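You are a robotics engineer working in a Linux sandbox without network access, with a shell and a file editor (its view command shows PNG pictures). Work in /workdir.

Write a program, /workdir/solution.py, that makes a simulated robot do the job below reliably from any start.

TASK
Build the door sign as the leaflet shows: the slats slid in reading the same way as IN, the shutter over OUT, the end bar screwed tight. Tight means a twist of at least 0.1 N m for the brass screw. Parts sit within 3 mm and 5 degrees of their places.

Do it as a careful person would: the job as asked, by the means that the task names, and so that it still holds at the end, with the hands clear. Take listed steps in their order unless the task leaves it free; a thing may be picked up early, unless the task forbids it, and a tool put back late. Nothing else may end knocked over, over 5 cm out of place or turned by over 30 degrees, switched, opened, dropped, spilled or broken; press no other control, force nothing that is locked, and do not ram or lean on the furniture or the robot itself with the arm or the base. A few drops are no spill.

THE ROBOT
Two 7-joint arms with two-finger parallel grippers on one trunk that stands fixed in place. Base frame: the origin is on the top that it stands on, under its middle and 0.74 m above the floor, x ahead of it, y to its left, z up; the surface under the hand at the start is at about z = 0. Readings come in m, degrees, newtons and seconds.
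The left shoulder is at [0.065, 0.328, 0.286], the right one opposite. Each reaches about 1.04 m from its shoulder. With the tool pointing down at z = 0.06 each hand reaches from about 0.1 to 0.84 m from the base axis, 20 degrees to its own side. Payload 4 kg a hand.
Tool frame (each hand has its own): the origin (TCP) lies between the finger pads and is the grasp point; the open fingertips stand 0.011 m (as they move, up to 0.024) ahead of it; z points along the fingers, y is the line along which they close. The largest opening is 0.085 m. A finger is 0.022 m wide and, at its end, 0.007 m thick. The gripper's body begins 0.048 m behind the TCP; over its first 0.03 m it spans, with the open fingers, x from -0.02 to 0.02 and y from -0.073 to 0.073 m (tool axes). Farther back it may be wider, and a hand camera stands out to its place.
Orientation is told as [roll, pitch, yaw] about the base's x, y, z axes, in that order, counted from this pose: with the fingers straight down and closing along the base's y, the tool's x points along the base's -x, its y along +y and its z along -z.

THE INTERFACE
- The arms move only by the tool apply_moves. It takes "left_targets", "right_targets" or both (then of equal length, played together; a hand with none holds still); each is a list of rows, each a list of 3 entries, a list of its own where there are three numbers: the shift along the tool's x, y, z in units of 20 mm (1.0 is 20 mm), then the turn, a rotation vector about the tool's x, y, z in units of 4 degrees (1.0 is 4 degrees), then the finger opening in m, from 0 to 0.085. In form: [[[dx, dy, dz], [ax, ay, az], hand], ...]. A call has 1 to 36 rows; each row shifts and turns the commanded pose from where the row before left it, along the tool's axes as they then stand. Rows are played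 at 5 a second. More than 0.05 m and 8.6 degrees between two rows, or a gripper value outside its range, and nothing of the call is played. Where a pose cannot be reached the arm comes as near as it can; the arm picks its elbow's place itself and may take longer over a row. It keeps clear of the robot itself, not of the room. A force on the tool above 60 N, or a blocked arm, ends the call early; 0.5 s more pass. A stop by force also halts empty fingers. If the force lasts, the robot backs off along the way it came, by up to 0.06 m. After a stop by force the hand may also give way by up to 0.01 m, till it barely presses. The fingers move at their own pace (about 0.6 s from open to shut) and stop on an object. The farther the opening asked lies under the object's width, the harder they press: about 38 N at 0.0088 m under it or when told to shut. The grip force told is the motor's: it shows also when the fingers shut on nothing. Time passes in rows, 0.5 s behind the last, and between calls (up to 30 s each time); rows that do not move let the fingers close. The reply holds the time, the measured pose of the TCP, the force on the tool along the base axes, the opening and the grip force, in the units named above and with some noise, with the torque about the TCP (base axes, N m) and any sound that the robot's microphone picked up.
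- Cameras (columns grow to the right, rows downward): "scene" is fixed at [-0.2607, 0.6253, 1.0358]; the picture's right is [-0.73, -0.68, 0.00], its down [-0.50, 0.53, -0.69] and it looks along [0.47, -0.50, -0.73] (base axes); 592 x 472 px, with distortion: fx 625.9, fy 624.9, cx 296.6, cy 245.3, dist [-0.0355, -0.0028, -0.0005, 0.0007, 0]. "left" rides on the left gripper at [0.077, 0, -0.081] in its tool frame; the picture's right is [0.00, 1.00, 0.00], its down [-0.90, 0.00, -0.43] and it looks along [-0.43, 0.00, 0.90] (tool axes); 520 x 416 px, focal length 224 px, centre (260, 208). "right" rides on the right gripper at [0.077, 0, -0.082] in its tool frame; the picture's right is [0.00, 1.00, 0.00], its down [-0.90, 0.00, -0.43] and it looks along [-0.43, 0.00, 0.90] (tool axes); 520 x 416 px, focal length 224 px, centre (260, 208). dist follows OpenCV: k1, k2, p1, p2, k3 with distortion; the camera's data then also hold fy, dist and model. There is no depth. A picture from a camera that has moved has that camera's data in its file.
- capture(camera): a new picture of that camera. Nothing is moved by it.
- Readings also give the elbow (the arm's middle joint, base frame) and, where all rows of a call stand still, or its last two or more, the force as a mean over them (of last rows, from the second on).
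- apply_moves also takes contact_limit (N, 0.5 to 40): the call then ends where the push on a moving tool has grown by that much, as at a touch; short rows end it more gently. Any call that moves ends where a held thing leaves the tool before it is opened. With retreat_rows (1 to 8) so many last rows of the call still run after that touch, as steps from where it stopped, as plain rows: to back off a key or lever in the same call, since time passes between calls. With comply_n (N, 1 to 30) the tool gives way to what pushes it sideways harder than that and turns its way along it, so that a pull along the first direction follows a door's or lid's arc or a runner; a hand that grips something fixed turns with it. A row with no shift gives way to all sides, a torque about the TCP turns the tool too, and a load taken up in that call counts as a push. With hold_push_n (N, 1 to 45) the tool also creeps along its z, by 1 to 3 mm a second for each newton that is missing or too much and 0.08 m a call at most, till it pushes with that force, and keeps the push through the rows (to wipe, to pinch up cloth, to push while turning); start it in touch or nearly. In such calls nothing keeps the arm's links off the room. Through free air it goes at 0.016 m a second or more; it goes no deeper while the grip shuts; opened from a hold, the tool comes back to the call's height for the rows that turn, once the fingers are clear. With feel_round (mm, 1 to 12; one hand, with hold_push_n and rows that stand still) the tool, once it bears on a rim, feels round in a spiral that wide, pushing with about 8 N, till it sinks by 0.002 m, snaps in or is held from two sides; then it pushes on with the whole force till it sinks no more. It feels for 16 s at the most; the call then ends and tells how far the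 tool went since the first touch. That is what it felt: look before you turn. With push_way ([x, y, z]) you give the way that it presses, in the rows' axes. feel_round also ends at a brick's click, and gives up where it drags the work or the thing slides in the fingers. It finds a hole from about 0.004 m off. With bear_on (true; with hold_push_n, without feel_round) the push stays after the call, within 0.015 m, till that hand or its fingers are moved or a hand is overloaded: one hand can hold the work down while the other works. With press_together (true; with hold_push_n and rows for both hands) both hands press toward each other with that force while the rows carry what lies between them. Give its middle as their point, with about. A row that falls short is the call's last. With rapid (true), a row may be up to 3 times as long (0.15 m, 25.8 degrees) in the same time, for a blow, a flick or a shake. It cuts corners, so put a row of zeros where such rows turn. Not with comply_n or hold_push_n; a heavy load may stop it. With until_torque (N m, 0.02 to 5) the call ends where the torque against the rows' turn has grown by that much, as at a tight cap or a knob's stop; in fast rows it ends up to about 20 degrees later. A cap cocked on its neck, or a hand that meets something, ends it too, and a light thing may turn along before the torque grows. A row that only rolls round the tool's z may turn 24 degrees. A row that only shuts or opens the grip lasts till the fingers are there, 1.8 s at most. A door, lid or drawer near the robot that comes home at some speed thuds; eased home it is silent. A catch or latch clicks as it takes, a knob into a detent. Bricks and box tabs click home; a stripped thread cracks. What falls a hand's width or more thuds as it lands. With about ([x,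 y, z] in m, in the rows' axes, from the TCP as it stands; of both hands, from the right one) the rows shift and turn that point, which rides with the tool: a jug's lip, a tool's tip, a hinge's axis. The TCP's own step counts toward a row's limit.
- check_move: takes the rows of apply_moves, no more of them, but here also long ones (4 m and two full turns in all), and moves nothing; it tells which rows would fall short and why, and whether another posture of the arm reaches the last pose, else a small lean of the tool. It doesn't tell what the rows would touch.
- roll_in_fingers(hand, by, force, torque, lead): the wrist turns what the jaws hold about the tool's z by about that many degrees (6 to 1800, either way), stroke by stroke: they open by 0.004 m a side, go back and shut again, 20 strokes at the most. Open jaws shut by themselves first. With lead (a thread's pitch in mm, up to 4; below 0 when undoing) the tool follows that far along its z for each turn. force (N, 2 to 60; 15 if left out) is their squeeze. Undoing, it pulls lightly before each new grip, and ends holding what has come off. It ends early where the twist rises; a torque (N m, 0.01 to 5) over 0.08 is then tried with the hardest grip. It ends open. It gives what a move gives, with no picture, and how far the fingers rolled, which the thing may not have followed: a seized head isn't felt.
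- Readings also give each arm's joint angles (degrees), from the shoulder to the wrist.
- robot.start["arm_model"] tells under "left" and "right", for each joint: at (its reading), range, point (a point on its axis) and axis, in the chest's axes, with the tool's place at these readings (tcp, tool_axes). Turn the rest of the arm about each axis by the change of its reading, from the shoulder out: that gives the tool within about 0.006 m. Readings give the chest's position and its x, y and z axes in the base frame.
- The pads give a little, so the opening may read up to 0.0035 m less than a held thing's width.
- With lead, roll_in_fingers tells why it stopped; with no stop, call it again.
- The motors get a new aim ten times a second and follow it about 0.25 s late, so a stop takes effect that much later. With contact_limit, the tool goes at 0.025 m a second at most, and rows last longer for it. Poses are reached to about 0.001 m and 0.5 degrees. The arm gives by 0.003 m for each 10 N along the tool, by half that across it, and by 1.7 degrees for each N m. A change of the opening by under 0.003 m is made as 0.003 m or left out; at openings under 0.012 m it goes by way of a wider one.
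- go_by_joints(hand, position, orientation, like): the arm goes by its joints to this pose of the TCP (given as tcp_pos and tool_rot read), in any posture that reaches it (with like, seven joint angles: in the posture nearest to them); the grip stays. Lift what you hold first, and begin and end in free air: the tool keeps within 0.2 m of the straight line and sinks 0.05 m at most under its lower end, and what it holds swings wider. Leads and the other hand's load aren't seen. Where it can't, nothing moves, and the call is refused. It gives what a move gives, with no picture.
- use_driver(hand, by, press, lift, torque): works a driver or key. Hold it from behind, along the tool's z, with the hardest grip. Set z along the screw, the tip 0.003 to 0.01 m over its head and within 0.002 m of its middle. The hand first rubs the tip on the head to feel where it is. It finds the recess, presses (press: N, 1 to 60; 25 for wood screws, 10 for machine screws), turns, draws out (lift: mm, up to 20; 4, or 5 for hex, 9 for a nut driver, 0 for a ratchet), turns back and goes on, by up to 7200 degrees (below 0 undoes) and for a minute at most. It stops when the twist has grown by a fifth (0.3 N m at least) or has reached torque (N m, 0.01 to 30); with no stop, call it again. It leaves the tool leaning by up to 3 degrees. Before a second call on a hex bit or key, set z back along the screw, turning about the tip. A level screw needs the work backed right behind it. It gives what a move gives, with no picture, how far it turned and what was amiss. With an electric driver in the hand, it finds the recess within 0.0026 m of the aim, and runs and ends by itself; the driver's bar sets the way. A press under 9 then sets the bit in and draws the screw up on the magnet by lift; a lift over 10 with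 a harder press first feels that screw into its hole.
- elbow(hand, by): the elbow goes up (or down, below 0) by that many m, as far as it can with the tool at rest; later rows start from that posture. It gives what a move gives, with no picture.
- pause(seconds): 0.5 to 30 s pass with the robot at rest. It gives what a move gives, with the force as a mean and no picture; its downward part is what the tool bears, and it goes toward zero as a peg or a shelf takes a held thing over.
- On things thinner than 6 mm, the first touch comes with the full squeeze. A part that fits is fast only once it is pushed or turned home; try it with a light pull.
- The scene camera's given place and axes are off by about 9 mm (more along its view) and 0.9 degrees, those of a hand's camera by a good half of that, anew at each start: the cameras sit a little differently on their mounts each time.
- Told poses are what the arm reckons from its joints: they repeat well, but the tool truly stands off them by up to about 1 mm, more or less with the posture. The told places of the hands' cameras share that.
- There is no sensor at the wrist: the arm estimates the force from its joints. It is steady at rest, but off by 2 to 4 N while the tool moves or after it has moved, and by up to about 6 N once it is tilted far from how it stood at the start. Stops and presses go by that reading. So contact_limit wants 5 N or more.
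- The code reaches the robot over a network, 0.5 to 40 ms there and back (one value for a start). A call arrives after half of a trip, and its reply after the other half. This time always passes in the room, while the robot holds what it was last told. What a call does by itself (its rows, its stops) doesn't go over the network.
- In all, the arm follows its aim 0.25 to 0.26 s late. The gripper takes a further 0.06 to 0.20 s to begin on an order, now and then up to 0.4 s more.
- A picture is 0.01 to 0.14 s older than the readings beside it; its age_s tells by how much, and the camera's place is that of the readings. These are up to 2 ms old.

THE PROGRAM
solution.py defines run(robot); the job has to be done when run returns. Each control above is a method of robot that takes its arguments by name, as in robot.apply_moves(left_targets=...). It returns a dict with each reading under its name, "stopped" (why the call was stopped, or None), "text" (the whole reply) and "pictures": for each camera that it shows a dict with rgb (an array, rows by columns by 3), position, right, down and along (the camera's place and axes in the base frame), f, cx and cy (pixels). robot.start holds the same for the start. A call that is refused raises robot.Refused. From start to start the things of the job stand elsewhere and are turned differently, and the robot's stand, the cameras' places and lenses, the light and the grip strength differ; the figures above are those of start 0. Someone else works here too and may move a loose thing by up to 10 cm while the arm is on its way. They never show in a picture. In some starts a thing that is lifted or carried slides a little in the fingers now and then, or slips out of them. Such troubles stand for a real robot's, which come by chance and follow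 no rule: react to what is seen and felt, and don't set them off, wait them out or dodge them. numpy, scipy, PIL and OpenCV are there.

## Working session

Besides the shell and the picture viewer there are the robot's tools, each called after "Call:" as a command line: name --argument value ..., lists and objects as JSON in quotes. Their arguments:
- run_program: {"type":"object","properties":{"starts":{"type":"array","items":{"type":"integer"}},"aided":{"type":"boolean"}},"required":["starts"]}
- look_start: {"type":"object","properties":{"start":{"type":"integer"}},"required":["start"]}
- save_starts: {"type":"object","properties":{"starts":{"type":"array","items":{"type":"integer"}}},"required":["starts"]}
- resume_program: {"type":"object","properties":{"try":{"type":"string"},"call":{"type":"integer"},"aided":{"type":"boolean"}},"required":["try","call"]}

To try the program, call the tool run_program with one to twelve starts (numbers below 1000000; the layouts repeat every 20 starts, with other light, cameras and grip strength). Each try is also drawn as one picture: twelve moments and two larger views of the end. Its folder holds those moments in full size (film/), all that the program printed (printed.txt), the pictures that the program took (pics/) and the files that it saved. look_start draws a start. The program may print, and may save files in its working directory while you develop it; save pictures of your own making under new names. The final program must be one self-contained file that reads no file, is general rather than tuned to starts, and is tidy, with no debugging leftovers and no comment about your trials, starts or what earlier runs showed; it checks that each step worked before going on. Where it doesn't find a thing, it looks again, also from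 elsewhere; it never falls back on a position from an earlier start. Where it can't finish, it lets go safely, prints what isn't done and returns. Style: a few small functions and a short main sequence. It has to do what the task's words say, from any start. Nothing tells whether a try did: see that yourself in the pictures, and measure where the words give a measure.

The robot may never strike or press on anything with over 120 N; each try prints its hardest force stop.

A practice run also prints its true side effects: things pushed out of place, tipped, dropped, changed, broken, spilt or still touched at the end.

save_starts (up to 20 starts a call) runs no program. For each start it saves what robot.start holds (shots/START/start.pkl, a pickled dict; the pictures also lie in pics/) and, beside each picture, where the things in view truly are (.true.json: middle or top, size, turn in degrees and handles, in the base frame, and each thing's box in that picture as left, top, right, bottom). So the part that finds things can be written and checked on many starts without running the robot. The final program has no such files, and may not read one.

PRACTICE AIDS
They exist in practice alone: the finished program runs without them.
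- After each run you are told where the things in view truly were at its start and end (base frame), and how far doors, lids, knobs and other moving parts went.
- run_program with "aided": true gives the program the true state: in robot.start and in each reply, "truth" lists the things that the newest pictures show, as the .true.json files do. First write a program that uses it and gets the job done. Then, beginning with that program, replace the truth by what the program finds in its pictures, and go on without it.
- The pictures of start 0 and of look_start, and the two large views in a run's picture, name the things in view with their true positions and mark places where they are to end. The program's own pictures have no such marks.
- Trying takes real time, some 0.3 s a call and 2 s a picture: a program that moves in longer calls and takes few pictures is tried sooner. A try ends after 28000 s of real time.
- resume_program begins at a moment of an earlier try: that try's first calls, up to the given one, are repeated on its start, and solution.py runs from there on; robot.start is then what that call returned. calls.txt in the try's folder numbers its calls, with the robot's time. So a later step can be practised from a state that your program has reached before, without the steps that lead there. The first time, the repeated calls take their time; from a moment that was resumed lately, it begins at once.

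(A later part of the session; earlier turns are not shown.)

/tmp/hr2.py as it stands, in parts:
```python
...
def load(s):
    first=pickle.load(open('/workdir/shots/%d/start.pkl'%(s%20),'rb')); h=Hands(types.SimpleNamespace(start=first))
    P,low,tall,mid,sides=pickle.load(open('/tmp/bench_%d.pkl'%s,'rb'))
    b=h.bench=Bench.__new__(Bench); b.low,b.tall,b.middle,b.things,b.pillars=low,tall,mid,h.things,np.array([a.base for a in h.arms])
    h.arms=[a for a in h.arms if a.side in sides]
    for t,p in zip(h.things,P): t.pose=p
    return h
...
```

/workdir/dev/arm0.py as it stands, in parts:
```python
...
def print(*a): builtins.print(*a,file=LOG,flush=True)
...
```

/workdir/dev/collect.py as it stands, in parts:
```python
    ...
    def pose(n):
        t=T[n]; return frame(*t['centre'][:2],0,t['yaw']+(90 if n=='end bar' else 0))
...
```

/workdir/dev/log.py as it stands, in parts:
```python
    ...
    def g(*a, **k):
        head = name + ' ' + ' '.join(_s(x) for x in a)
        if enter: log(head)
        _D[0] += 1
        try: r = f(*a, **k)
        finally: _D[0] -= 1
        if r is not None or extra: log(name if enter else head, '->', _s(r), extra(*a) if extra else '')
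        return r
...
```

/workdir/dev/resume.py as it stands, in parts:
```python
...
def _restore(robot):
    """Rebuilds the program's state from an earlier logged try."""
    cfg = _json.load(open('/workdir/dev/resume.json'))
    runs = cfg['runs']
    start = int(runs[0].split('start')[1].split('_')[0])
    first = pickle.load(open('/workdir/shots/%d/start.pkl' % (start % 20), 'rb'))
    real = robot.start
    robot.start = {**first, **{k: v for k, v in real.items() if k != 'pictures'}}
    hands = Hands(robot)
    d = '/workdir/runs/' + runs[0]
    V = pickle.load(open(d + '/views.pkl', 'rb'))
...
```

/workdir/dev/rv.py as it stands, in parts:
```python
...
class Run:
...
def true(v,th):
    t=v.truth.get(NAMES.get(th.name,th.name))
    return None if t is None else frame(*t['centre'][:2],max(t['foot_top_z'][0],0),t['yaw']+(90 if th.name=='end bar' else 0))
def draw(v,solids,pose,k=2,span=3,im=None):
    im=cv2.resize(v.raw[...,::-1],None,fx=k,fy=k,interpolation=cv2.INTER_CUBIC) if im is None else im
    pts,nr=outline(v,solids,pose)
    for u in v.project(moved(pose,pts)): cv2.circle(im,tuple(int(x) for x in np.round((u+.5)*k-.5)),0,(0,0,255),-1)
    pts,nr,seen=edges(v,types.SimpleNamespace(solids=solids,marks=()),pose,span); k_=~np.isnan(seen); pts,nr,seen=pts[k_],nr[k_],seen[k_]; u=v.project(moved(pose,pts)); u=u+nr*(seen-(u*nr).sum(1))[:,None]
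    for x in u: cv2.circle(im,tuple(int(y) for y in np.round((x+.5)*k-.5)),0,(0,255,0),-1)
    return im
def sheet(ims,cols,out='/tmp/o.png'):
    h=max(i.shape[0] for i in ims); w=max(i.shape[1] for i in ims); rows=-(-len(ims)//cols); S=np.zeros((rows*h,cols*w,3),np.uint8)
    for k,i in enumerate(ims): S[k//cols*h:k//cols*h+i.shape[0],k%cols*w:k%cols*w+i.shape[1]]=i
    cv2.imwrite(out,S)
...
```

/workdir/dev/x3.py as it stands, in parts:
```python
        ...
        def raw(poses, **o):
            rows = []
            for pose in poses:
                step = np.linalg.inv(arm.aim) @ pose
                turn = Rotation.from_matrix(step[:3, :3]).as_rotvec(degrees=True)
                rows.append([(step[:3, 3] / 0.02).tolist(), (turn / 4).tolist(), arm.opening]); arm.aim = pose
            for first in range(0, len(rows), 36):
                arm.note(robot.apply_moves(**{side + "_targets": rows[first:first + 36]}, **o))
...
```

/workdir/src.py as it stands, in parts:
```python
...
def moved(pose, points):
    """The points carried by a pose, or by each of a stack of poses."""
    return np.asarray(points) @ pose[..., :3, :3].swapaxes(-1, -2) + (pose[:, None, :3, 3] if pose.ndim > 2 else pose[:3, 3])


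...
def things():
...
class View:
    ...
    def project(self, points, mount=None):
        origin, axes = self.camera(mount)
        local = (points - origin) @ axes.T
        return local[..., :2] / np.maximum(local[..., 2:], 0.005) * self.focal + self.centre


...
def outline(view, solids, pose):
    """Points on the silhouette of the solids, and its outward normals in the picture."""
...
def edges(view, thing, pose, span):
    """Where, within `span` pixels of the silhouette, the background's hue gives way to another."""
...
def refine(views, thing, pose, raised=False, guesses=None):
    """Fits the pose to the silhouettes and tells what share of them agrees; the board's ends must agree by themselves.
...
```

```bash
cd /workdir; cat dev/lg.sh; W=170 dev/lg.sh 069_start149 330 450 | tail -90
```

```text
#!/bin/bash
# lg.sh RUN from to : compact log
awk -v a=${2:-0} -v b=${3:-99999} '$1>=a && $1<=b' /workdir/runs/$1/log.txt | sed -E 's/; the commanded pose.*//; s/\((right|left) hand\)//; s/-0\.0([,)])/0\1/g; s/\.0([,)])/\1/g; s/the force on the tool changed by as much as was asked/TOUCH/; s/ +/ /g; s/^ //; s/ -> True/ OK/; s/ -> False/ NO/' | cut -c1-${W:-170}
331 510 ! r wanted (236.4,66.7,66.5,134.8 p-32) at (236.2,66.3,92.7,134.9 p-29) w10.5 None [107, 49, 41, 94, 175, -60, -115]
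333 516 ! r wanted (236.4,66.7,55,134.8 p-32) at (236.2,66.3,92.7,134.9 p-29) w10.5 None [107, 49, 41, 94, 175, -60, -115]
336 519 ! r wanted (233.6,69.5,66.5,134.8 p-32) at (236.2,66,96.8,134.9 p-29) w10.5 None [107, 49, 42, 94, 175, -61, -115]
338 526 ! r wanted (233.6,69.5,55,134.8 p-32) at (236.4,66.2,95.8,134.9 p-29) w10.5 None [107, 49, 42, 94, 175, -60, -115]
341 529 ! r wanted (233.6,63.9,66.5,134.8 p-32) at (236.1,66.5,99.7,134.9 p-29) w10.5 None [107, 49, 42, 93, 175, -61, -115]
343 536 ! r wanted (233.6,63.9,55,134.8 p-32) at (236.1,66.5,99.7,134.9 p-29) w10.5 None [107, 49, 42, 93, 175, -61, -115]
346 539 ! r wanted (230.7,69.5,66.5,134.8 p-32) at (236.1,66.3,102.9,134.9 p-29) w10.5 None [107, 48, 42, 93, 175, -61, -115]
348 547 ! r wanted (230.7,69.5,55,134.8 p-32) at (236.1,66.3,102.9,134.9 p-29) w10.5 None [107, 48, 42, 93, 175, -61, -115]
351 550 ! r wanted (236.4,63.9,66.5,134.8 p-32) at (236.3,66.5,106.4,134.9 p-29) w10.5 None [107, 48, 42, 93, 176, -62, -114]
353 557 ! r wanted (236.4,63.9,55,134.8 p-32) at (236.3,66.5,106.4,134.9 p-29) w10.5 None [107, 48, 42, 93, 176, -62, -114]
354 558 put_aside screw
354 558 lay R (436.3,124.9,0,-60)
354 558 carry R (430.9,134.3,24.5,-60.0 p50)
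354 558 route [[0.1, 0, 0, 0, 0.0],False]
357 563 elbow right [94, 48, 33, 82, 175, -70, -124] 
359 565 elbow right [85, 49, 27, 75, 172, -73, -132] 
361 567 elbow right [76, 49, 18, 70, 173, -74, -145] 
364 570 elbow right [71, 49, 20, 70, 164, -66, -163] 
367 573 elbow right [82, 50, 42, 77, 145, -57, -175] 
369 575 elbow right [94, 61, 70, 80, 122, -63, -175] 
371 577 elbow right [98, 83, 104, 81, 94, -87, -175] 
373 579 elbow right [98, 82, 103, 81, 95, -87, -175] 
375 580 elbow right [98, 82, 103, 81, 95, -87, -175] 
377 582 elbow right [98, 82, 103, 81, 95, -87, -175] 
379 584 elbow right [98, 82, 103, 81, 95, -87, -175] 
381 585 elbow right [98, 82, 103, 81, 95, -87, -175] 
383 587 elbow right [98, 82, 103, 81, 95, -87, -175] 
384 588 ! r wanted (430.9,134.3,97.1,-60.0 p50) at (396.3,196.4,110.2,20.0 p17) w10.5 None [98, 82, 103, 81, 95, -87, -175]
384 588 carry NO 
384 588 lay R (436.3,184.9,0,-30)
384 588 carry R (426.9,190.3,24.5,-30.0 p50)
387 591 elbow right [98, 82, 103, 81, 95, -87, -175] 
389 593 elbow right [98, 82, 103, 81, 95, -87, -175] 
391 594 elbow right [98, 82, 103, 81, 95, -87, -175] 
393 596 elbow right [98, 82, 103, 81, 95, -87, -175] 
395 597 elbow right [98, 82, 103, 81, 95, -87, -175] 
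396 599 ! r wanted (426.9,190.3,96,-30.0 p50) at (396.3,196.4,110.2,20.0 p17) w10.5 None [98, 82, 103, 81, 95, -87, -175]
396 599 carry NO 
396 599 lay R (436.3,184.9,0,-30)
396 599 carry R (426.9,190.3,24.5,-30.0 p50)
399 602 elbow right [98, 82, 103, 81, 95, -87, -175] 
401 603 elbow right [98, 82, 103, 81, 95, -87, -175] 
403 605 elbow right [98, 82, 103, 81, 95, -87, -175] 
405 606 elbow right [98, 82, 103, 81, 95, -87, -175] 
407 608 elbow right [98, 82, 103, 81, 95, -87, -175] 
408 609 ! r wanted (426.9,190.3,96,-30.0 p50) at (396.3,196.4,110.2,20.0 p17) w10.5 None [98, 82, 103, 81, 95, -87, -175]
408 609 carry NO 
408 609 put_aside screw
408 609 lay R (436.3,184.9,0,-30)
408 609 carry R (426.9,190.3,24.5,-30.0 p50)
411 612 elbow right [98, 82, 103, 81, 95, -87, -175] 
413 614 elbow right [98, 82, 103, 81, 95, -87, -175] 
415 615 elbow right [98, 82, 103, 81, 95, -87, -175] 
417 617 elbow right [98, 82, 103, 81, 95, -87, -175] 
419 618 elbow right [98, 82, 103, 81, 95, -87, -175] 
420 620 ! r wanted (426.9,190.3,96,-30.0 p50) at (396.3,196.4,110.2,20.0 p17) w10.5 None [98, 82, 103, 81, 95, -87, -175]
420 620 carry NO 
420 620 lay R (436.3,184.9,0,-30)
420 620 carry R (426.9,190.3,24.5,-30.0 p50)
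423 623 elbow right [98, 82, 103, 81, 95, -87, -175] 
425 624 elbow right [98, 82, 103, 81, 95, -87, -175] 
427 626 elbow right [98, 82, 103, 81, 95, -87, -175] 
429 627 elbow right [98, 82, 103, 81, 95, -87, -175] 
431 629 elbow right [98, 82, 103, 81, 95, -87, -175] 
432 630 ! r wanted (426.9,190.3,96,-30.0 p50) at (396.3,196.4,110.2,20.0 p17) w10.5 None [98, 82, 103, 81, 95, -87, -175]
432 630 carry NO 
432 630 lay R (436.3,184.9,0,-30)
432 630 carry R (426.9,190.3,24.5,-30.0 p50)
435 633 elbow right [98, 82, 103, 81, 95, -87, -175] 
437 635 elbow right [98, 82, 103, 81, 95, -87, -175] 
439 636 elbow right [98, 82, 103, 81, 95, -87, -175] 
441 638 elbow right [98, 82, 103, 81, 95, -87, -175] 
443 639 elbow right [98, 82, 103, 81, 95, -87, -175] 
444 641 ! r wanted (426.9,190.3,96,-30.0 p50) at (396.3,196.4,110.2,20.0 p17) w10.5 None [98, 82, 103, 81, 95, -87, -175]
444 641 carry NO 
444 641 END na(-19.8,36.8,22,0) ho(-20.5,0.7,22,0) sh(-60.8,-35.4,27,-1) en(70,-0.7,18,90)
```

```bash
cd /workdir; W=170 dev/lg.sh 069_start149 280 326 | tail -50; awk '$1>=285 && $1<=325' runs/069_start149/joints.txt | cut -c1-150
```

```text
282 446 locate [v282] screw [0.443, -0.009] 0.13 OK (442,-8.4,0,91.1) true(-0.6,-0.2,4,-63.1) tilt82
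282 446 confirm v282 screw OK s0.76 (442,-8.3,0,91.2) true(-0.7,-0.2,4,-63.2) tilt82
284 448 confirm v284 screw OK s0.85 (442.1,-8.5,0,91.4) true(-0.5,-0.2,4,-63.4) tilt82
287 451 confirm v287 screw NO s0.35 (442.3,-8.5,0,91.7) true(-0.5,0,4,-61.7) tilt82
287 451 close_on R screw (-11.5,0,25,0.0 p50) OK w10.5 f26.9
287 451 pick OK 
287 451 carry R (262.9,65.9,0,134.8)
293 457 carry OK 
294 457 confirm v294 board OK s0.88 (196.9,4.2,0,44.8) true(-0.1,-0.2,12,0.2) tilt0
294 457 hole v294 [0, 0.918]
294 457 steady R v294 OK [24.2,23][[-0.25, 0.73], [-0.25, 0.77], [0.5, 0.65], [0, 0.41], [-0.75, 0.69]] true(11.4,-0.2,4.2,-25.1 p47) tilt 32
294 457 bring -> [R,(70,-5.1,49.3,90.0 p-82)] 
296 460 elbow right [93, 42, 32, 101, 168, -47, -104] 
298 461 elbow right [104, 49, 39, 96, 173, -55, -113] 
300 463 elbow right [106, 51, 40, 94, 174, -58, -115] 
301 464 ! r wanted (233.6,66.7,75.5,134.8 p-32) at (236.4,66.8,75,135.0 p-29) w10.5 None [106, 51, 40, 94, 174, -58, -115]
303 468 ! r wanted (233.6,66.7,66.5,134.8 p-32) at (236.4,66.8,75.1,135.0 p-29) w10.5 None [106, 51, 40, 94, 174, -58, -115]
304 468 ! r wanted (233.6,66.7,55,134.8 p-32) at (236.4,66.7,75,135.0 p-29) w10.5 stopped in row 2 : the arm was blocked (arm near the robot's body)
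307 472 ! r wanted (232.2,68.1,66.5,134.8 p-32) at (236.4,66.6,78.7,135.0 p-29) w10.5 None [106, 50, 40, 94, 175, -58, -115]
308 473 ! r wanted (232.2,68.1,55,134.8 p-32) at (236.5,66.5,77.7,135.0 p-29) w10.5 stopped in row 2 : the arm was blocked (arm near the robot's body)
311 476 ! r wanted (235,65.3,66.5,134.8 p-32) at (236.4,66.5,81.8,135.0 p-29) w10.5 None [106, 50, 40, 94, 175, -59, -115]
313 481 ! r wanted (235,65.3,55,134.8 p-32) at (236.2,66.3,78.9,135.0 p-29) w10.5 None [106, 50, 40, 94, 174, -58, -115]
316 484 ! r wanted (232.1,65.3,66.5,134.8 p-32) at (236.4,66.7,82.9,135.2 p-29) w10.5 None [106, 50, 40, 94, 175, -59, -115]
318 489 ! r wanted (232.1,65.3,55,134.8 p-32) at (236.4,66.3,81.8,135.2 p-29) w10.5 None [106, 50, 40, 94, 175, -59, -115]
321 492 ! r wanted (235,68.1,66.5,134.8 p-32) at (236.1,66.2,85.9,135.2 p-29) w10.5 None [106, 50, 41, 94, 175, -60, -115]
323 498 ! r wanted (235,68.1,55,134.8 p-32) at (236.1,66.2,85.9,135.2 p-29) w10.5 None [106, 50, 41, 94, 175, -60, -115]
326 501 ! r wanted (230.7,66.7,66.5,134.8 p-32) at (236.4,66.4,89.5,135.2 p-29) w10.5 None [106, 50, 41, 94, 175, -60, -115]
285 r apply 7 [-5, 57, -22, 116, 96, -31, -14] [11, 54, 0, 116, -91, 49, 167] R352 dev-17 lat-101 (442.5,-19.4,24.5,91.2 p50)
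286 r apply 1 [-5, 57, -22, 115, 97, -32, -15] [11, 54, 0, 116, -90, 49, 167] R352 dev-16 lat-99 (442.6,-19.4,24.5,91.7 p50)
288 r apply 5 [-4, 53, -22, 116, 100, -33, -20] [11, 50, 0, 116, -88, 49, 163] R335 dev-16 lat-93 (442.4,-19.6,50.6,91.7 p50)
289 r apply 2 [10, 45, -15, 114, 115, -31, -40] [21, 44, 0, 115, -74, 40, 147] R298 dev-12 lat-60 (405.1,6.0,56.8,101.3 p39)
290 r apply 2 [29, 40, -4, 111, 131, -33, -59] [32, 40, 0, 111, -52, 35, 123] R269 dev-4 lat-19 (366.4,29.0,61.5,110.8 p27)
291 r apply 2 [48, 37, 6, 109, 145, -36, -74] [44, 37, 0, 109, -30, 34, 101] R254 dev3 lat12 (325.1,47.4,65.6,120.1 p17)
292 r apply 2 [66, 37, 15, 106, 157, -38, -87] [56, 36, 0, 106, -9, 36, 81] R253 dev9 lat39 (284.5,61.1,67.3,129.9 p6)
293 r apply 2 [77, 37, 21, 106, 160, -40, -90] [63, 36, 0, 105, 0, 38, 72] R257 dev13 lat57 (263.0,66.6,68.1,134.8)
295 r apply 2 [96, 43, 37, 102, 163, -48, -100] [72, 39, 0, 101, 16, 48, 51] R291 dev22 lat110 (251.2,67.7,71.2,134.8 p-13)
296 r elbow 0 [93, 42, 32, 101, 168, -47, -104] [72, 39, 0, 101, 16, 48, 51] R284 dev19 lat92 (251.5,67.2,71.1,134.8 p-13)
297 r apply 2 [105, 50, 42, 96, 171, -56, -111] [80, 44, 0, 95, 24, 59, 39] R323 dev24 lat130 (239.1,67.0,74.5,134.5 p-26)
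298 r elbow 0 [104, 49, 39, 96, 173, -55, -113] [80, 44, 0, 95, 24, 59, 39] R318 dev22 lat120 (239.3,66.9,74.1,134.5 p-26)
299 r apply 2 [106, 51, 40, 94, 174, -58, -115] [82, 45, 0, 93, 26, 62, 37] R328 dev22 lat125 (236.3,66.7,75.0,135.0 p-29)
300 r elbow 0 [106, 51, 40, 94, 174, -58, -115] [82, 45, 0, 93, 26, 62, 37] R327 dev22 lat124 (236.4,66.8,75.1,135.0 p-29)
301 r apply 5 [106, 51, 40, 94, 174, -58, -115] [82, 45, 0, 93, 26, 62, 37] R327 dev23 lat125 (236.4,66.8,75.0,135.0 p-29)
302 r apply 5 [106, 51, 40, 94, 174, -58, -115] [82, 45, 0, 93, 26, 62, 37] R327 dev23 lat125 (236.4,66.8,75.0,135.0 p-29)
303 r apply 5 [106, 51, 40, 94, 174, -58, -115] [82, 45, 0, 93, 26, 62, 37] R327 dev23 lat125 (236.4,66.8,75.1,135.0 p-29)
304 r apply 12 [106, 51, 40, 94, 174, -58, -115] [82, 45, 0, 93, 26, 62, 37] R327 dev23 lat125 (236.4,66.7,75.0,135.0 p-29)
305 r apply 2 [106, 50, 40, 94, 175, -58, -115] [82, 45, 0, 93, 26, 63, 37] R326 dev23 lat125 (236.4,66.7,78.8,135.0 p-29)
306 r apply 5 [106, 50, 40, 94, 175, -58, -115] [82, 45, 0, 93, 26, 63, 37] R326 dev23 lat125 (236.4,66.6,78.7,135.0 p-29)
307 r apply 5 [106, 50, 40, 94, 175, -58, -115] [82, 45, 0, 93, 26, 63, 37] R326 dev23 lat125 (236.4,66.6,78.7,135.0 p-29)
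308 r apply 14 [106, 50, 40, 94, 174, -58, -115] [82, 45, 0, 93, 26, 63, 37] R326 dev23 lat125 (236.5,66.5,77.7,135.0 p-29)
309 r apply 2 [106, 50, 40, 94, 175, -59, -115] [82, 45, 0, 93, 26, 63, 37] R325 dev23 lat124 (236.3,66.7,81.9,135.0 p-29)
310 r apply 5 [106, 50, 40, 94, 175, -59, -115] [82, 45, 0, 93, 26, 63, 37] R325 dev23 lat125 (236.4,66.5,81.7,135.0 p-29)
311 r apply 5 [106, 50, 40, 94, 175, -59, -115] [82, 45, 0, 93, 26, 63, 37] R324 dev23 lat125 (236.4,66.5,81.8,135.0 p-29)
312 r apply 15 [106, 50, 40, 94, 174, -58, -115] [82, 45, 0, 93, 26, 63, 37] R327 dev23 lat125 (236.3,66.3,78.9,135.0 p-29)
313 r apply 5 [106, 50, 40, 94, 174, -58, -115] [82, 45, 0, 93, 26, 63, 37] R327 dev23 lat125 (236.2,66.3,78.9,135.0 p-29)
314 r apply 2 [106, 50, 40, 94, 175, -59, -115] [82, 45, 0, 93, 26, 64, 37] R326 dev23 lat125 (236.3,66.8,83.0,135.2 p-29)
315 r apply 6 [106, 50, 40, 94, 175, -59, -115] [82, 45, 0, 93, 26, 64, 37] R326 dev23 lat126 (236.4,66.7,82.9,135.2 p-29)
316 r apply 5 [106, 50, 40, 94, 175, -59, -115] [82, 45, 0, 93, 26, 64, 37] R326 dev23 lat126 (236.4,66.7,82.9,135.2 p-29)
317 r apply 16 [106, 50, 40, 94, 175, -59, -115] [82, 45, 0, 93, 26, 63, 37] R326 dev23 lat126 (236.4,66.3,81.8,135.2 p-29)
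318 r apply 5 [106, 50, 40, 94, 175, -59, -115] [82, 45, 0, 93, 26, 63, 37] R326 dev23 lat126 (236.4,66.3,81.8,135.2 p-29)
319 r apply 2 [106, 50, 41, 94, 175, -60, -115] [82, 44, 0, 93, 25, 64, 37] R324 dev23 lat125 (236.0,66.3,86.1,135.2 p-29)
320 r apply 6 [106, 50, 41, 94, 175, -60, -115] [82, 44, 0, 93, 25, 64, 38] R324 dev23 lat125 (236.1,66.2,85.9,135.2 p-29)
321 r apply 5 [106, 50, 41, 94, 175, -60, -115] [82, 44, 0, 93, 26, 64, 37] R324 dev23 lat125 (236.1,66.2,85.9,135.2 p-29)
322 r apply 17 [106, 50, 41, 94, 175, -60, -115] [82, 44, 0, 93, 26, 64, 37] R324 dev23 lat125 (236.1,66.3,85.9,135.2 p-29)
323 r apply 5 [106, 50, 41, 94, 175, -60, -115] [82, 44, 0, 93, 26, 64, 37] R324 dev23 lat125 (236.1,66.2,85.9,135.2 p-29)
324 r apply 2 [106, 50, 41, 94, 175, -60, -115] [82, 44, 0, 93, 25, 64, 38] R323 dev23 lat125 (236.4,66.5,89.6,135.2 p-29)
325 r apply 8 [106, 50, 41, 94, 175, -60, -115] [82, 44, 0, 93, 25, 64, 38] R323 dev23 lat125 (236.4,66.4,89.5,135.2 p-29)
```

```bash
cd /workdir; grep -n "tighten" runs/069_start154/log.txt | head -2; n=$(grep "tighten" runs/069_start154/log.txt | head -1 | awk '{print $1}'); W=170 dev/lg.sh 069_start154 $n $((n+150)) | head -90
```

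```text
210: 464  801  tighten  screwdriver
464 801 follow [v464] OK s0.79 (157.3,128.1,0,24.2) true(0.1,0.9,12,-0.2) tilt0
464 801 inspect 0.07 0 -> v464 na(-20,36.3,22,0) ho(-20.1,-0.9,22,0) sh(-59.7,-35.8,27,0) en(70.3,0.5,18,90) sc(69.9,-0.5,17,142)
464 801 tighten screwdriver
464 801 bring screwdriver None
464 801 shift screwdriver [800] -> [1.91,R,(-55.6,0,26.7,180.0 p20),(457.3,248.1,0,-120)] 
464 801 pick R screwdriver (-55.6,0,26.7,180.0 p20)
468 808 locate [v468] screwdriver [0.221, 0.342] 0.13 OK (222.3,342.1,0,-148.7) true(0.3,-0.1,15,0.7) tilt0
468 808 confirm v468 screwdriver OK s0.89 (222.2,342.1,0,-148.7) true(0.2,-0.1,15,0.7) tilt0
470 810 confirm v470 screwdriver OK s0.78 (222.8,342.3,0,-148.8) true(0.8,-0.2,15,0.8) tilt0
473 813 confirm v473 screwdriver OK s0.60 (222.8,342.5,0,-148.9) true(1,0,15,0.9) tilt0
473 813 close_on R screwdriver (-55.6,0,26.7,180.0 p20) OK w33.6 f33.1
473 813 pick OK 
473 813 lay R (457.3,248.1,0,-120)
473 813 carry R (485,296,26.4,60.0 p20)
477 818 carry OK 
481 824 bring -> [R,(108,-15.5,209.2,-132.0 p52)] 
481 824 bring screwdriver None
481 824 pick L screwdriver (-78.6,0,23.4,0.0 p55)
494 843 route [[0.05, 0, 0, 0, 0.0],False]
499 851 elbow left [-42, 17, -33, 127, -42, 20, 84] 
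501 855 elbow left [-34, 45, -14, 96, -36, 66, 137] 
503 856 locate [v503] screwdriver [0.457, 0.248] 0.13 OK (455.3,247.6,0,-120) true(-0.3,1.8,15,1) tilt0
503 856 confirm v503 screwdriver OK s0.73 (455.3,247.6,0,-120) true(-0.3,1.8,15,1) tilt0
505 858 confirm v505 screwdriver OK s0.75 (455.8,247.3,0,-119.9) true(-0.3,1.2,15,0.9) tilt0
508 862 confirm v508 screwdriver OK s0.70 (456.5,247.2,0,-119.4) true(0,0.6,15,0.4) tilt0
508 862 close_on L screwdriver (-78.6,0,23.4,0.0 p55) OK w33.6 f34.1
508 862 pick OK 
508 862 carry L (300.1,206.4,181.9,-47.8 p-32)
512 869 carry OK 
513 869 confirm v513 board NO s0.49 (157.3,128.1,0,24.2) true(0.1,0.9,12,-0.2) tilt0
513 869 locate [v513] board [0.157, 0.128] 0.13 0.15 OK (156.3,126.3,0,27) true(1.8,2.1,12,-3) tilt0
513 869 put_aside screwdriver
513 869 lay L (366.3,-53.7,0,60)
513 869 carry L (326.9,-121.9,22.9,60.0 p55)
517 876 elbow left [79, 22, 34, 116, -1, 39, -56] 
519 878 elbow left [80, 28, 23, 112, 19, 39, -94] 
520 880 carry OK 
525 886 route [[0.1, 0, 0, 0, 0.0],False]
527 889 elbow left [88, 64, 21, 62, 24, 85, -128] 
543 903 follow [v543] OK s0.82 (156.8,128.6,0,24.4) true(0.4,0.3,12,-0.4) tilt0
543 903 inspect 0.07 0 -> v543 na(-20,36.3,22,0) ho(-20.1,-0.9,22,0) sh(-59.7,-35.8,27,0) en(70.3,0.5,18,90) sc(69.9,-0.5,17,142)
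543 903 clear_lane 
543 903 bring -> [L,(136.5,30.8,102,-72.0 p-87)] 
543 903 bring screwdriver None
543 903 pick L screwdriver (-78.6,0,23.4,0.0 p55)
543 903 posture left [53, 13, 25, 135, 171, -34, -47]
545 916 untangle L -> None left
549 922 locate [v549] screwdriver [0.366, -0.054] 0.13 OK (366.5,-53.4,0,59.8) true(0.6,-0.2,15,0.2) tilt0
549 922 confirm v549 screwdriver OK s0.79 (366.4,-53.5,0,59.8) true(0.8,-0.2,15,0.2) tilt0
551 923 confirm v551 screwdriver OK s0.76 (366.4,-53.7,0,59.8) true(0.9,-0.1,15,0.2) tilt0
554 926 confirm v554 screwdriver OK s0.67 (366.5,-53.3,0,59.5) true(0.5,-0.3,15,0.5) tilt1
554 926 close_on L screwdriver (-78.6,0,23.4,0.0 p55) OK w33.6 f33.4
554 926 pick OK 
554 926 carry L (299.7,217.9,181.9,42.4 p-32)
558 933 carry OK 
559 933 confirm v559 board NO s0.48 (156.8,128.6,0,24.4) true(0.4,0.3,12,-0.4) tilt0
559 933 locate [v559] board [0.157, 0.129] 0.13 0.15 NO (156.8,128.6,0,24.4) true(0.4,0.3,12,-0.4) tilt0
559 933 put_aside screwdriver
559 933 lay L (366.8,-51.4,0,60)
559 933 carry L (327.3,-119.9,23.2,60.0 p55)
564 941 carry OK 
569 947 route [[0.1, 0, 0, 0, 0.0],False]
584 962 follow [v584] OK s0.85 (156.9,128.3,0,24.4) true(0.4,0.6,12,-0.4) tilt0
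584 962 inspect 0.07 0 -> v584 na(-20,36.3,22,0) ho(-20.1,-0.9,22,0) sh(-59.7,-35.8,27,0) en(70.3,0.5,18,90) sc(69.9,-0.5,17,142)
584 962 clear_lane 
584 962 bring -> [L,(129.2,16.5,102,18.0 p-87)] 
584 962 bring screwdriver None
584 962 pick L screwdriver (-78.6,0,23.4,0.0 p55)
584 962 posture left [49, 13, 22, 134, 171, -34, -46]
586 975 untangle L -> None left
590 980 locate [v590] screwdriver [0.367, -0.051] 0.13 OK (366.2,-52.1,0,59.7) true(0,0.2,15,0.3) tilt0
590 980 confirm v590 screwdriver OK s0.80 (366.2,-52.1,0,59.7) true(0,0.2,15,0.3) tilt0
592 982 confirm v592 screwdriver OK s0.77 (366,-51.8,0,59.6) true(-0.2,-0.1,15,0.4) tilt0
595 985 confirm v595 screwdriver OK s0.70 (365.8,-51.5,0,59.3) true(0.6,0.1,15,-0.3) tilt1
595 985 close_on L screwdriver (-78.6,0,23.4,0.0 p55) OK w33.2 f34.2
595 985 pick OK 
595 985 carry L (299.8,217.7,181.9,42.4 p-32)
599 992 carry OK 
600 992 confirm v600 board NO s0.46 (156.9,128.3,0,24.4) true(0.4,0.6,12,-0.4) tilt0
600 992 locate [v600] board [0.157, 0.128] 0.13 0.15 NO (156.9,128.3,0,24.4) true(0.4,0.6,12,-0.4) tilt0
600 992 put_aside screwdriver
600 992 lay L (366.9,-51.7,0,60)
600 992 carry L (327.2,-120.5,23.3,60.0 p55)
605 1002 carry OK 
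610 1008 route [[0.1, 0, 0, 0, 0.0],False]
```

```bash
cd /workdir; cat > /tmp/d.py <<'E'
import sys; sys.path.insert(0,'/workdir/dev')
from rv import *
R=Run('069_start154'); b=things()[0]; ims=[]
for n in (513,559):
    v=R[n]; p=v.poses['board']; pts,nr,seen=edges(v,b,p,2); pose,s=refine([v],b,p)
    pts,nr,seen=edges(v,b,pose,2); g=abs((v.project(moved(pose,pts))*nr).sum(1)-seen)<1.3; e=abs(pts[:,0])>.114
    print(s,len(pts),g.mean(),e.sum(),g[e].mean(),np.linalg.inv(true(v,b))@pose@[0,0,0,1e3])
    im=draw(v,b.solids,pose,k=2); im[cv2.resize(v.clear,None,fx=2,fy=2)<.5]//=2; ims.append(im)
sheet(ims,2)
E
python3 /tmp/d.py; for r in runs/069*; do echo $r $(awk '{gsub(/[][,]/," "); if ($10<-5 && !f[$2]) {printf "%s ", $1; f[$2]=1} else if ($10>5) f[$2]=0}' $r/joints.txt); done
```

```text
0.4905149051490515 371 0.5040431266846361 109 0.5688073394495413 [  -1.8   -2.1    0.  1000. ]
0.485 203 0.5960591133004927 67 0.6417910447761194 [  -3.3   -5.3    0.  1000. ]
runs/069_start122
runs/069_start123
runs/069_start124
runs/069_start125
runs/069_start127
runs/069_start133
runs/069_start141 786
runs/069_start146
runs/069_start149 278
runs/069_start150
runs/069_start154 534 575 616 657 698 740 781 821 862 904 944 986 1026 1068 1110 1151 1194 1278 1320 1363 1403 1445
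runs/069_start158
```

View /tmp/o.png

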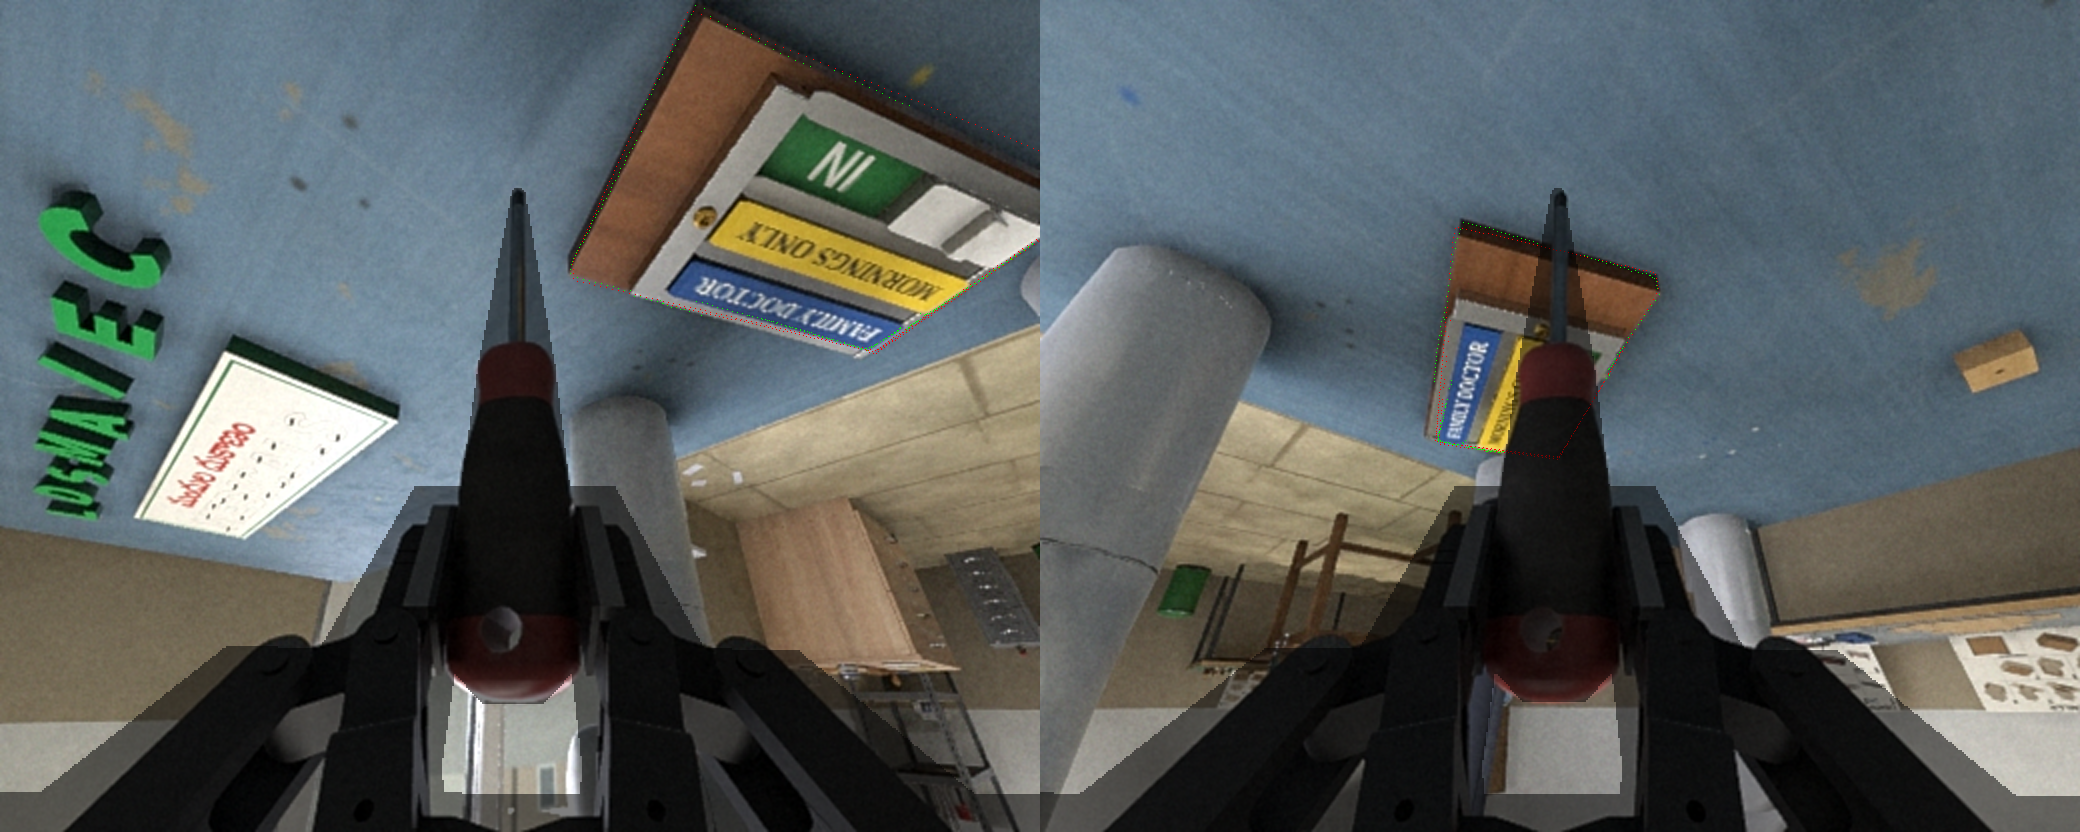

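```bash
cd /workdir; W=200 dev/lg.sh 069_start154 0 75 | head -60; grep -h "calibrate ->" runs/069*/log.txt | cut -c1-170
```

```text
0 0 survey 
1 7 untangle L -> None left
2 15 untangle R -> None right
18 29 locate [6] board [0.3, 0.0] 0.85 0.06 OK (196.2,97.2,0,99.7) true(-3.2,5.8,12,-0.7) tilt0
27 50 calibrate L
45 73 elbow left [35, 22, -32, 133, 23, 30, -10] 
47 75 elbow left [41, 20, -24, 133, 17, 29, 10] 
49 78 elbow left [39, 22, -31, 133, 22, 30, 62] 
51 81 elbow left [39, 22, -33, 133, 24, 31, 95] 
52 81 route [[0.05, 0, 0, 0, 0.0],False]
56 86 locate [v35] board [0.196, 0.097] 0.15 0.05 OK (180.8,100.8,0,99.1) true(-9.3,-8.9,12,-0.1) tilt0
56 86 locate [v38] board [0.181, 0.101] 0.15 0.05 OK (182.4,84.1,0,99.1) true(7.4,-9.9,12,-0.1) tilt0
56 86 locate [v42] board [0.182, 0.084] 0.15 0.05 OK (186.4,103.5,0,99.1) true(-11.1,-2.9,12,-0.1) tilt0
56 86 locate [v52] board [0.186, 0.104] 0.15 0.05 OK (202.2,91.3,0,99.1) true(3.4,10.8,12,-0.1) tilt0
56 86 locate [v56] board [0.202, 0.091] 0.15 0.05 OK (193.4,103.9,0,99.1) true(-10.4,4.1,12,-0.1) tilt0
56 86 calibrate -> [5] [0.937, -10.525, -2.833, 0.653, -3.736, 7.19](190.8,93.4,0,99.6) true(-0.4,-0.2,12,-0.6) tilt0
56 86 calibrate R
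75 122 elbow right [60, 32, -11, 103, 9, 46, 99] 
  51   83   calibrate -> [5] [4.454, 1.947, -4.197, -16.761, 7.795, -7.063](196.0,97.9,0.0,42.5) true(0.0,0.1,12.0,0.5) tilt0
  86  139   calibrate -> [5] [-3.682, 3.577, -3.84, -2.038, 3.493, -7.517](196.2,98.5,0.0,42.8) true(-0.5,-0.3,12.0,0.2) tilt0
  54   86   calibrate -> [5] [6.676, 2.379, 5.707, -3.487, 3.36, 3.084](171.0,111.4,0.0,-98.2) true(-0.6,-0.1,12.0,-0.8) tilt0
  88  141   calibrate -> [5] [-1.664, -1.229, 2.923, 8.82, 3.472, 4.631](170.5,112.4,0.0,-98.7) true(0.4,0.6,12.0,-0.3) tilt0
  51   86   calibrate -> [5] [-3.842, 0.396, -4.856, -2.997, -3.263, -1.716](248.0,119.1,0.0,-104.8) true(1.0,0.3,12.0,-0.2) tilt0
  88  144   calibrate -> [5] [-3.283, -0.051, -7.541, -11.949, -1.814, 13.837](248.2,117.9,0.0,-105.2) true(-0.0,-0.2,12.0,0.2) tilt0
  55   88   calibrate -> [5] [-7.701, -6.347, 6.861, -2.098, 4.813, -6.116](157.9,-128.7,0.0,-79.5) true(-0.7,0.2,12.0,0.5) tilt0
  92  145   calibrate -> [5] [0.386, 6.338, -3.536, 10.705, 0.761, -1.865](158.1,-128.2,0.0,-79.6) true(-0.2,-0.0,12.0,0.6) tilt0
  52   82   calibrate -> [5] [0.928, -0.772, -3.07, 2.847, -9.48, 9.498](193.8,5.8,0.0,-113.0) true(0.6,0.5,12.0,0.0) tilt0
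  87  138   calibrate -> [5] [-2.564, -3.122, -3.622, 1.136, 4.517, -5.371](193.7,5.8,0.0,-113.5) true(0.6,0.6,12.0,0.5) tilt0
  52   83   calibrate -> [5] [-1.04, 0.081, 9.776, -11.404, -0.591, -1.052](279.4,140.4,0.0,-88.4) true(0.4,0.6,12.0,0.4) tilt0
  86  139   calibrate -> [5] [1.028, 1.793, -4.652, 3.855, 0.657, -9.97](279.9,140.3,0.0,-88.6) true(0.3,0.1,12.0,0.6) tilt0
  52   76   calibrate -> [5] [5.414, 4.926, -13.898, 1.677, -3.335, -4.891](156.5,-571.6,0.0,113.3) true(-0.2,0.6,12.0,-0.3) tilt0
  52   84   calibrate -> [5] [-1.15, 3.571, 2.073, 1.342, 5.207, 0.165](246.5,86.9,0.0,-42.6) true(-0.4,-0.3,12.0,-0.4) tilt0
  89  141   calibrate -> [5] [1.215, -3.232, -10.124, 5.997, -2.691, -4.005](246.4,87.0,0.0,-43.2) true(-0.3,-0.3,12.0,0.2) tilt0
  52   87   calibrate -> [5] [0.635, 2.138, 6.397, -6.695, 3.756, -6.504](200.6,6.3,0.0,59.4) true(-0.5,0.3,12.0,-0.4) tilt0
  87  145   calibrate -> [5] [0.828, 3.71, -0.146, -1.57, 11.001, 0.746](199.9,6.5,0.0,59.4) true(-0.4,-0.4,12.0,-0.4) tilt0
  52   82   calibrate -> [5] [-1.915, 4.251, 10.059, 0.688, 3.829, -8.154](216.2,128.3,0.0,91.3) true(-0.3,0.2,12.0,-0.3) tilt0
  87  138   calibrate -> [5] [2.852, -1.731, -10.651, 0.823, -1.829, -4.167](216.5,127.8,0.0,91.0) true(0.2,0.5,12.0,-0.0) tilt0
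  56   86   calibrate -> [5] [0.937, -10.525, -2.833, 0.653, -3.736, 7.19](190.8,93.4,0.0,99.6) true(-0.4,-0.2,12.0,-0.6) tilt0
  91  142   calibrate -> [5] [2.156, 9.001, -2.795, -7.824, -5.145, 3.624](191.5,92.4,0.0,99.3) true(0.6,0.4,12.0,-0.3) tilt0
  56   87   calibrate -> [5] [0.339, 2.021, -4.525, 1.324, -7.006, -7.437](179.1,123.5,0.0,84.9) true(0.4,0.1,12.0,0.1) tilt0
  92  145   calibrate -> [5] [4.311, 1.022, 0.946, -7.392, -1.202, 3.059](178.9,123.6,0.0,84.6) true(0.4,-0.1,12.0,0.4) tilt0
```

```bash
cd /workdir; cat > /tmp/d.py <<'E'
import sys; sys.path.insert(0,'/workdir/dev')
from rv import *
R=Run('069_start154'); b=things()[0]; ims=[]
for n,box in ((513,(270,0,520,200)),(559,(170,80,340,250))):
    v=R[n]; p=v.poses['board']; k=4
    im=cv2.resize(v.raw[...,::-1],None,fx=k,fy=k,interpolation=cv2.INTER_CUBIC)
    pts,nr=outline(v,b.solids,p)
    for u in v.project(moved(p,pts)): cv2.circle(im,tuple(int(x) for x in np.round((u+.5)*k-.5)),1,(0,0,255),-1)
    print(v.arm.mount*1e3, v.focal, v.centre, json.load(open(R.files[R.index[n]][:-4]+'.json')))
    ims.append(im[box[1]*k:box[3]*k,box[0]*k:box[2]*k])
sheet(ims,2)
E
python3 /tmp/d.py | cut -c1-700; awk '$1>=508 && $1<=514' runs/069_start154/joints.txt
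```

```text
[  0.9 -10.5  -2.8   0.7  -3.7   7.2] 224.2 [259.5 207.5] {'position': [0.3743, 0.1259, 0.2335], 'right': [-0.7406, -0.672, -0.0019], 'down': [-0.362, 0.3965, 0.8437], 'along': [-0.5661, 0.6255, -0.5368], 'f': 224.2, 'cx': 260.0, 'cy': 208.0, 'age_s': 0.033}
[  0.9 -10.5  -2.8   0.7  -3.7   7.2] 224.2 [259.5 207.5] {'position': [0.3807, 0.2919, 0.2349], 'right': [0.6793, -0.7339, 0.0043], 'down': [-0.3971, -0.3627, 0.8431], 'along': [-0.6172, -0.5743, -0.5378], 'f': 224.2, 'cx': 260.0, 'cy': 208.0, 'age_s': 0.038}
509 l apply 5 [-28, 67, -16, 71, -20, 86, 146] [-20, 66, 0, 72, -32, 90, 154] R387 dev9 lat58 (495.0,315.9,49.9,-119.8 p55)
510 l apply 8 [10, 16, 6, 120, -18, 44, 93] [5, 16, 0, 120, -16, 44, 91] R114 dev-2 lat-4 (400.8,241.5,163.6,-83.9 p11)
511 l apply 2 [32, 13, 18, 118, -6, 50, 64] [17, 13, 0, 118, -1, 50, 58] R93 dev-11 lat-18 (376.1,228.9,183.1,-74.7)
512 l apply 7 [52, 27, 25, 104, 0, 82, 20] [35, 26, 0, 103, 7, 83, 10] R191 dev-16 lat-51 (299.9,206.4,205.7,-47.7 p-32)
514 l apply 2 [52, 27, 25, 104, 0, 82, 21] [35, 26, 0, 103, 7, 83, 10] R191 dev-16 lat-51 (300.0,206.5,205.7,-47.8 p-32)
```

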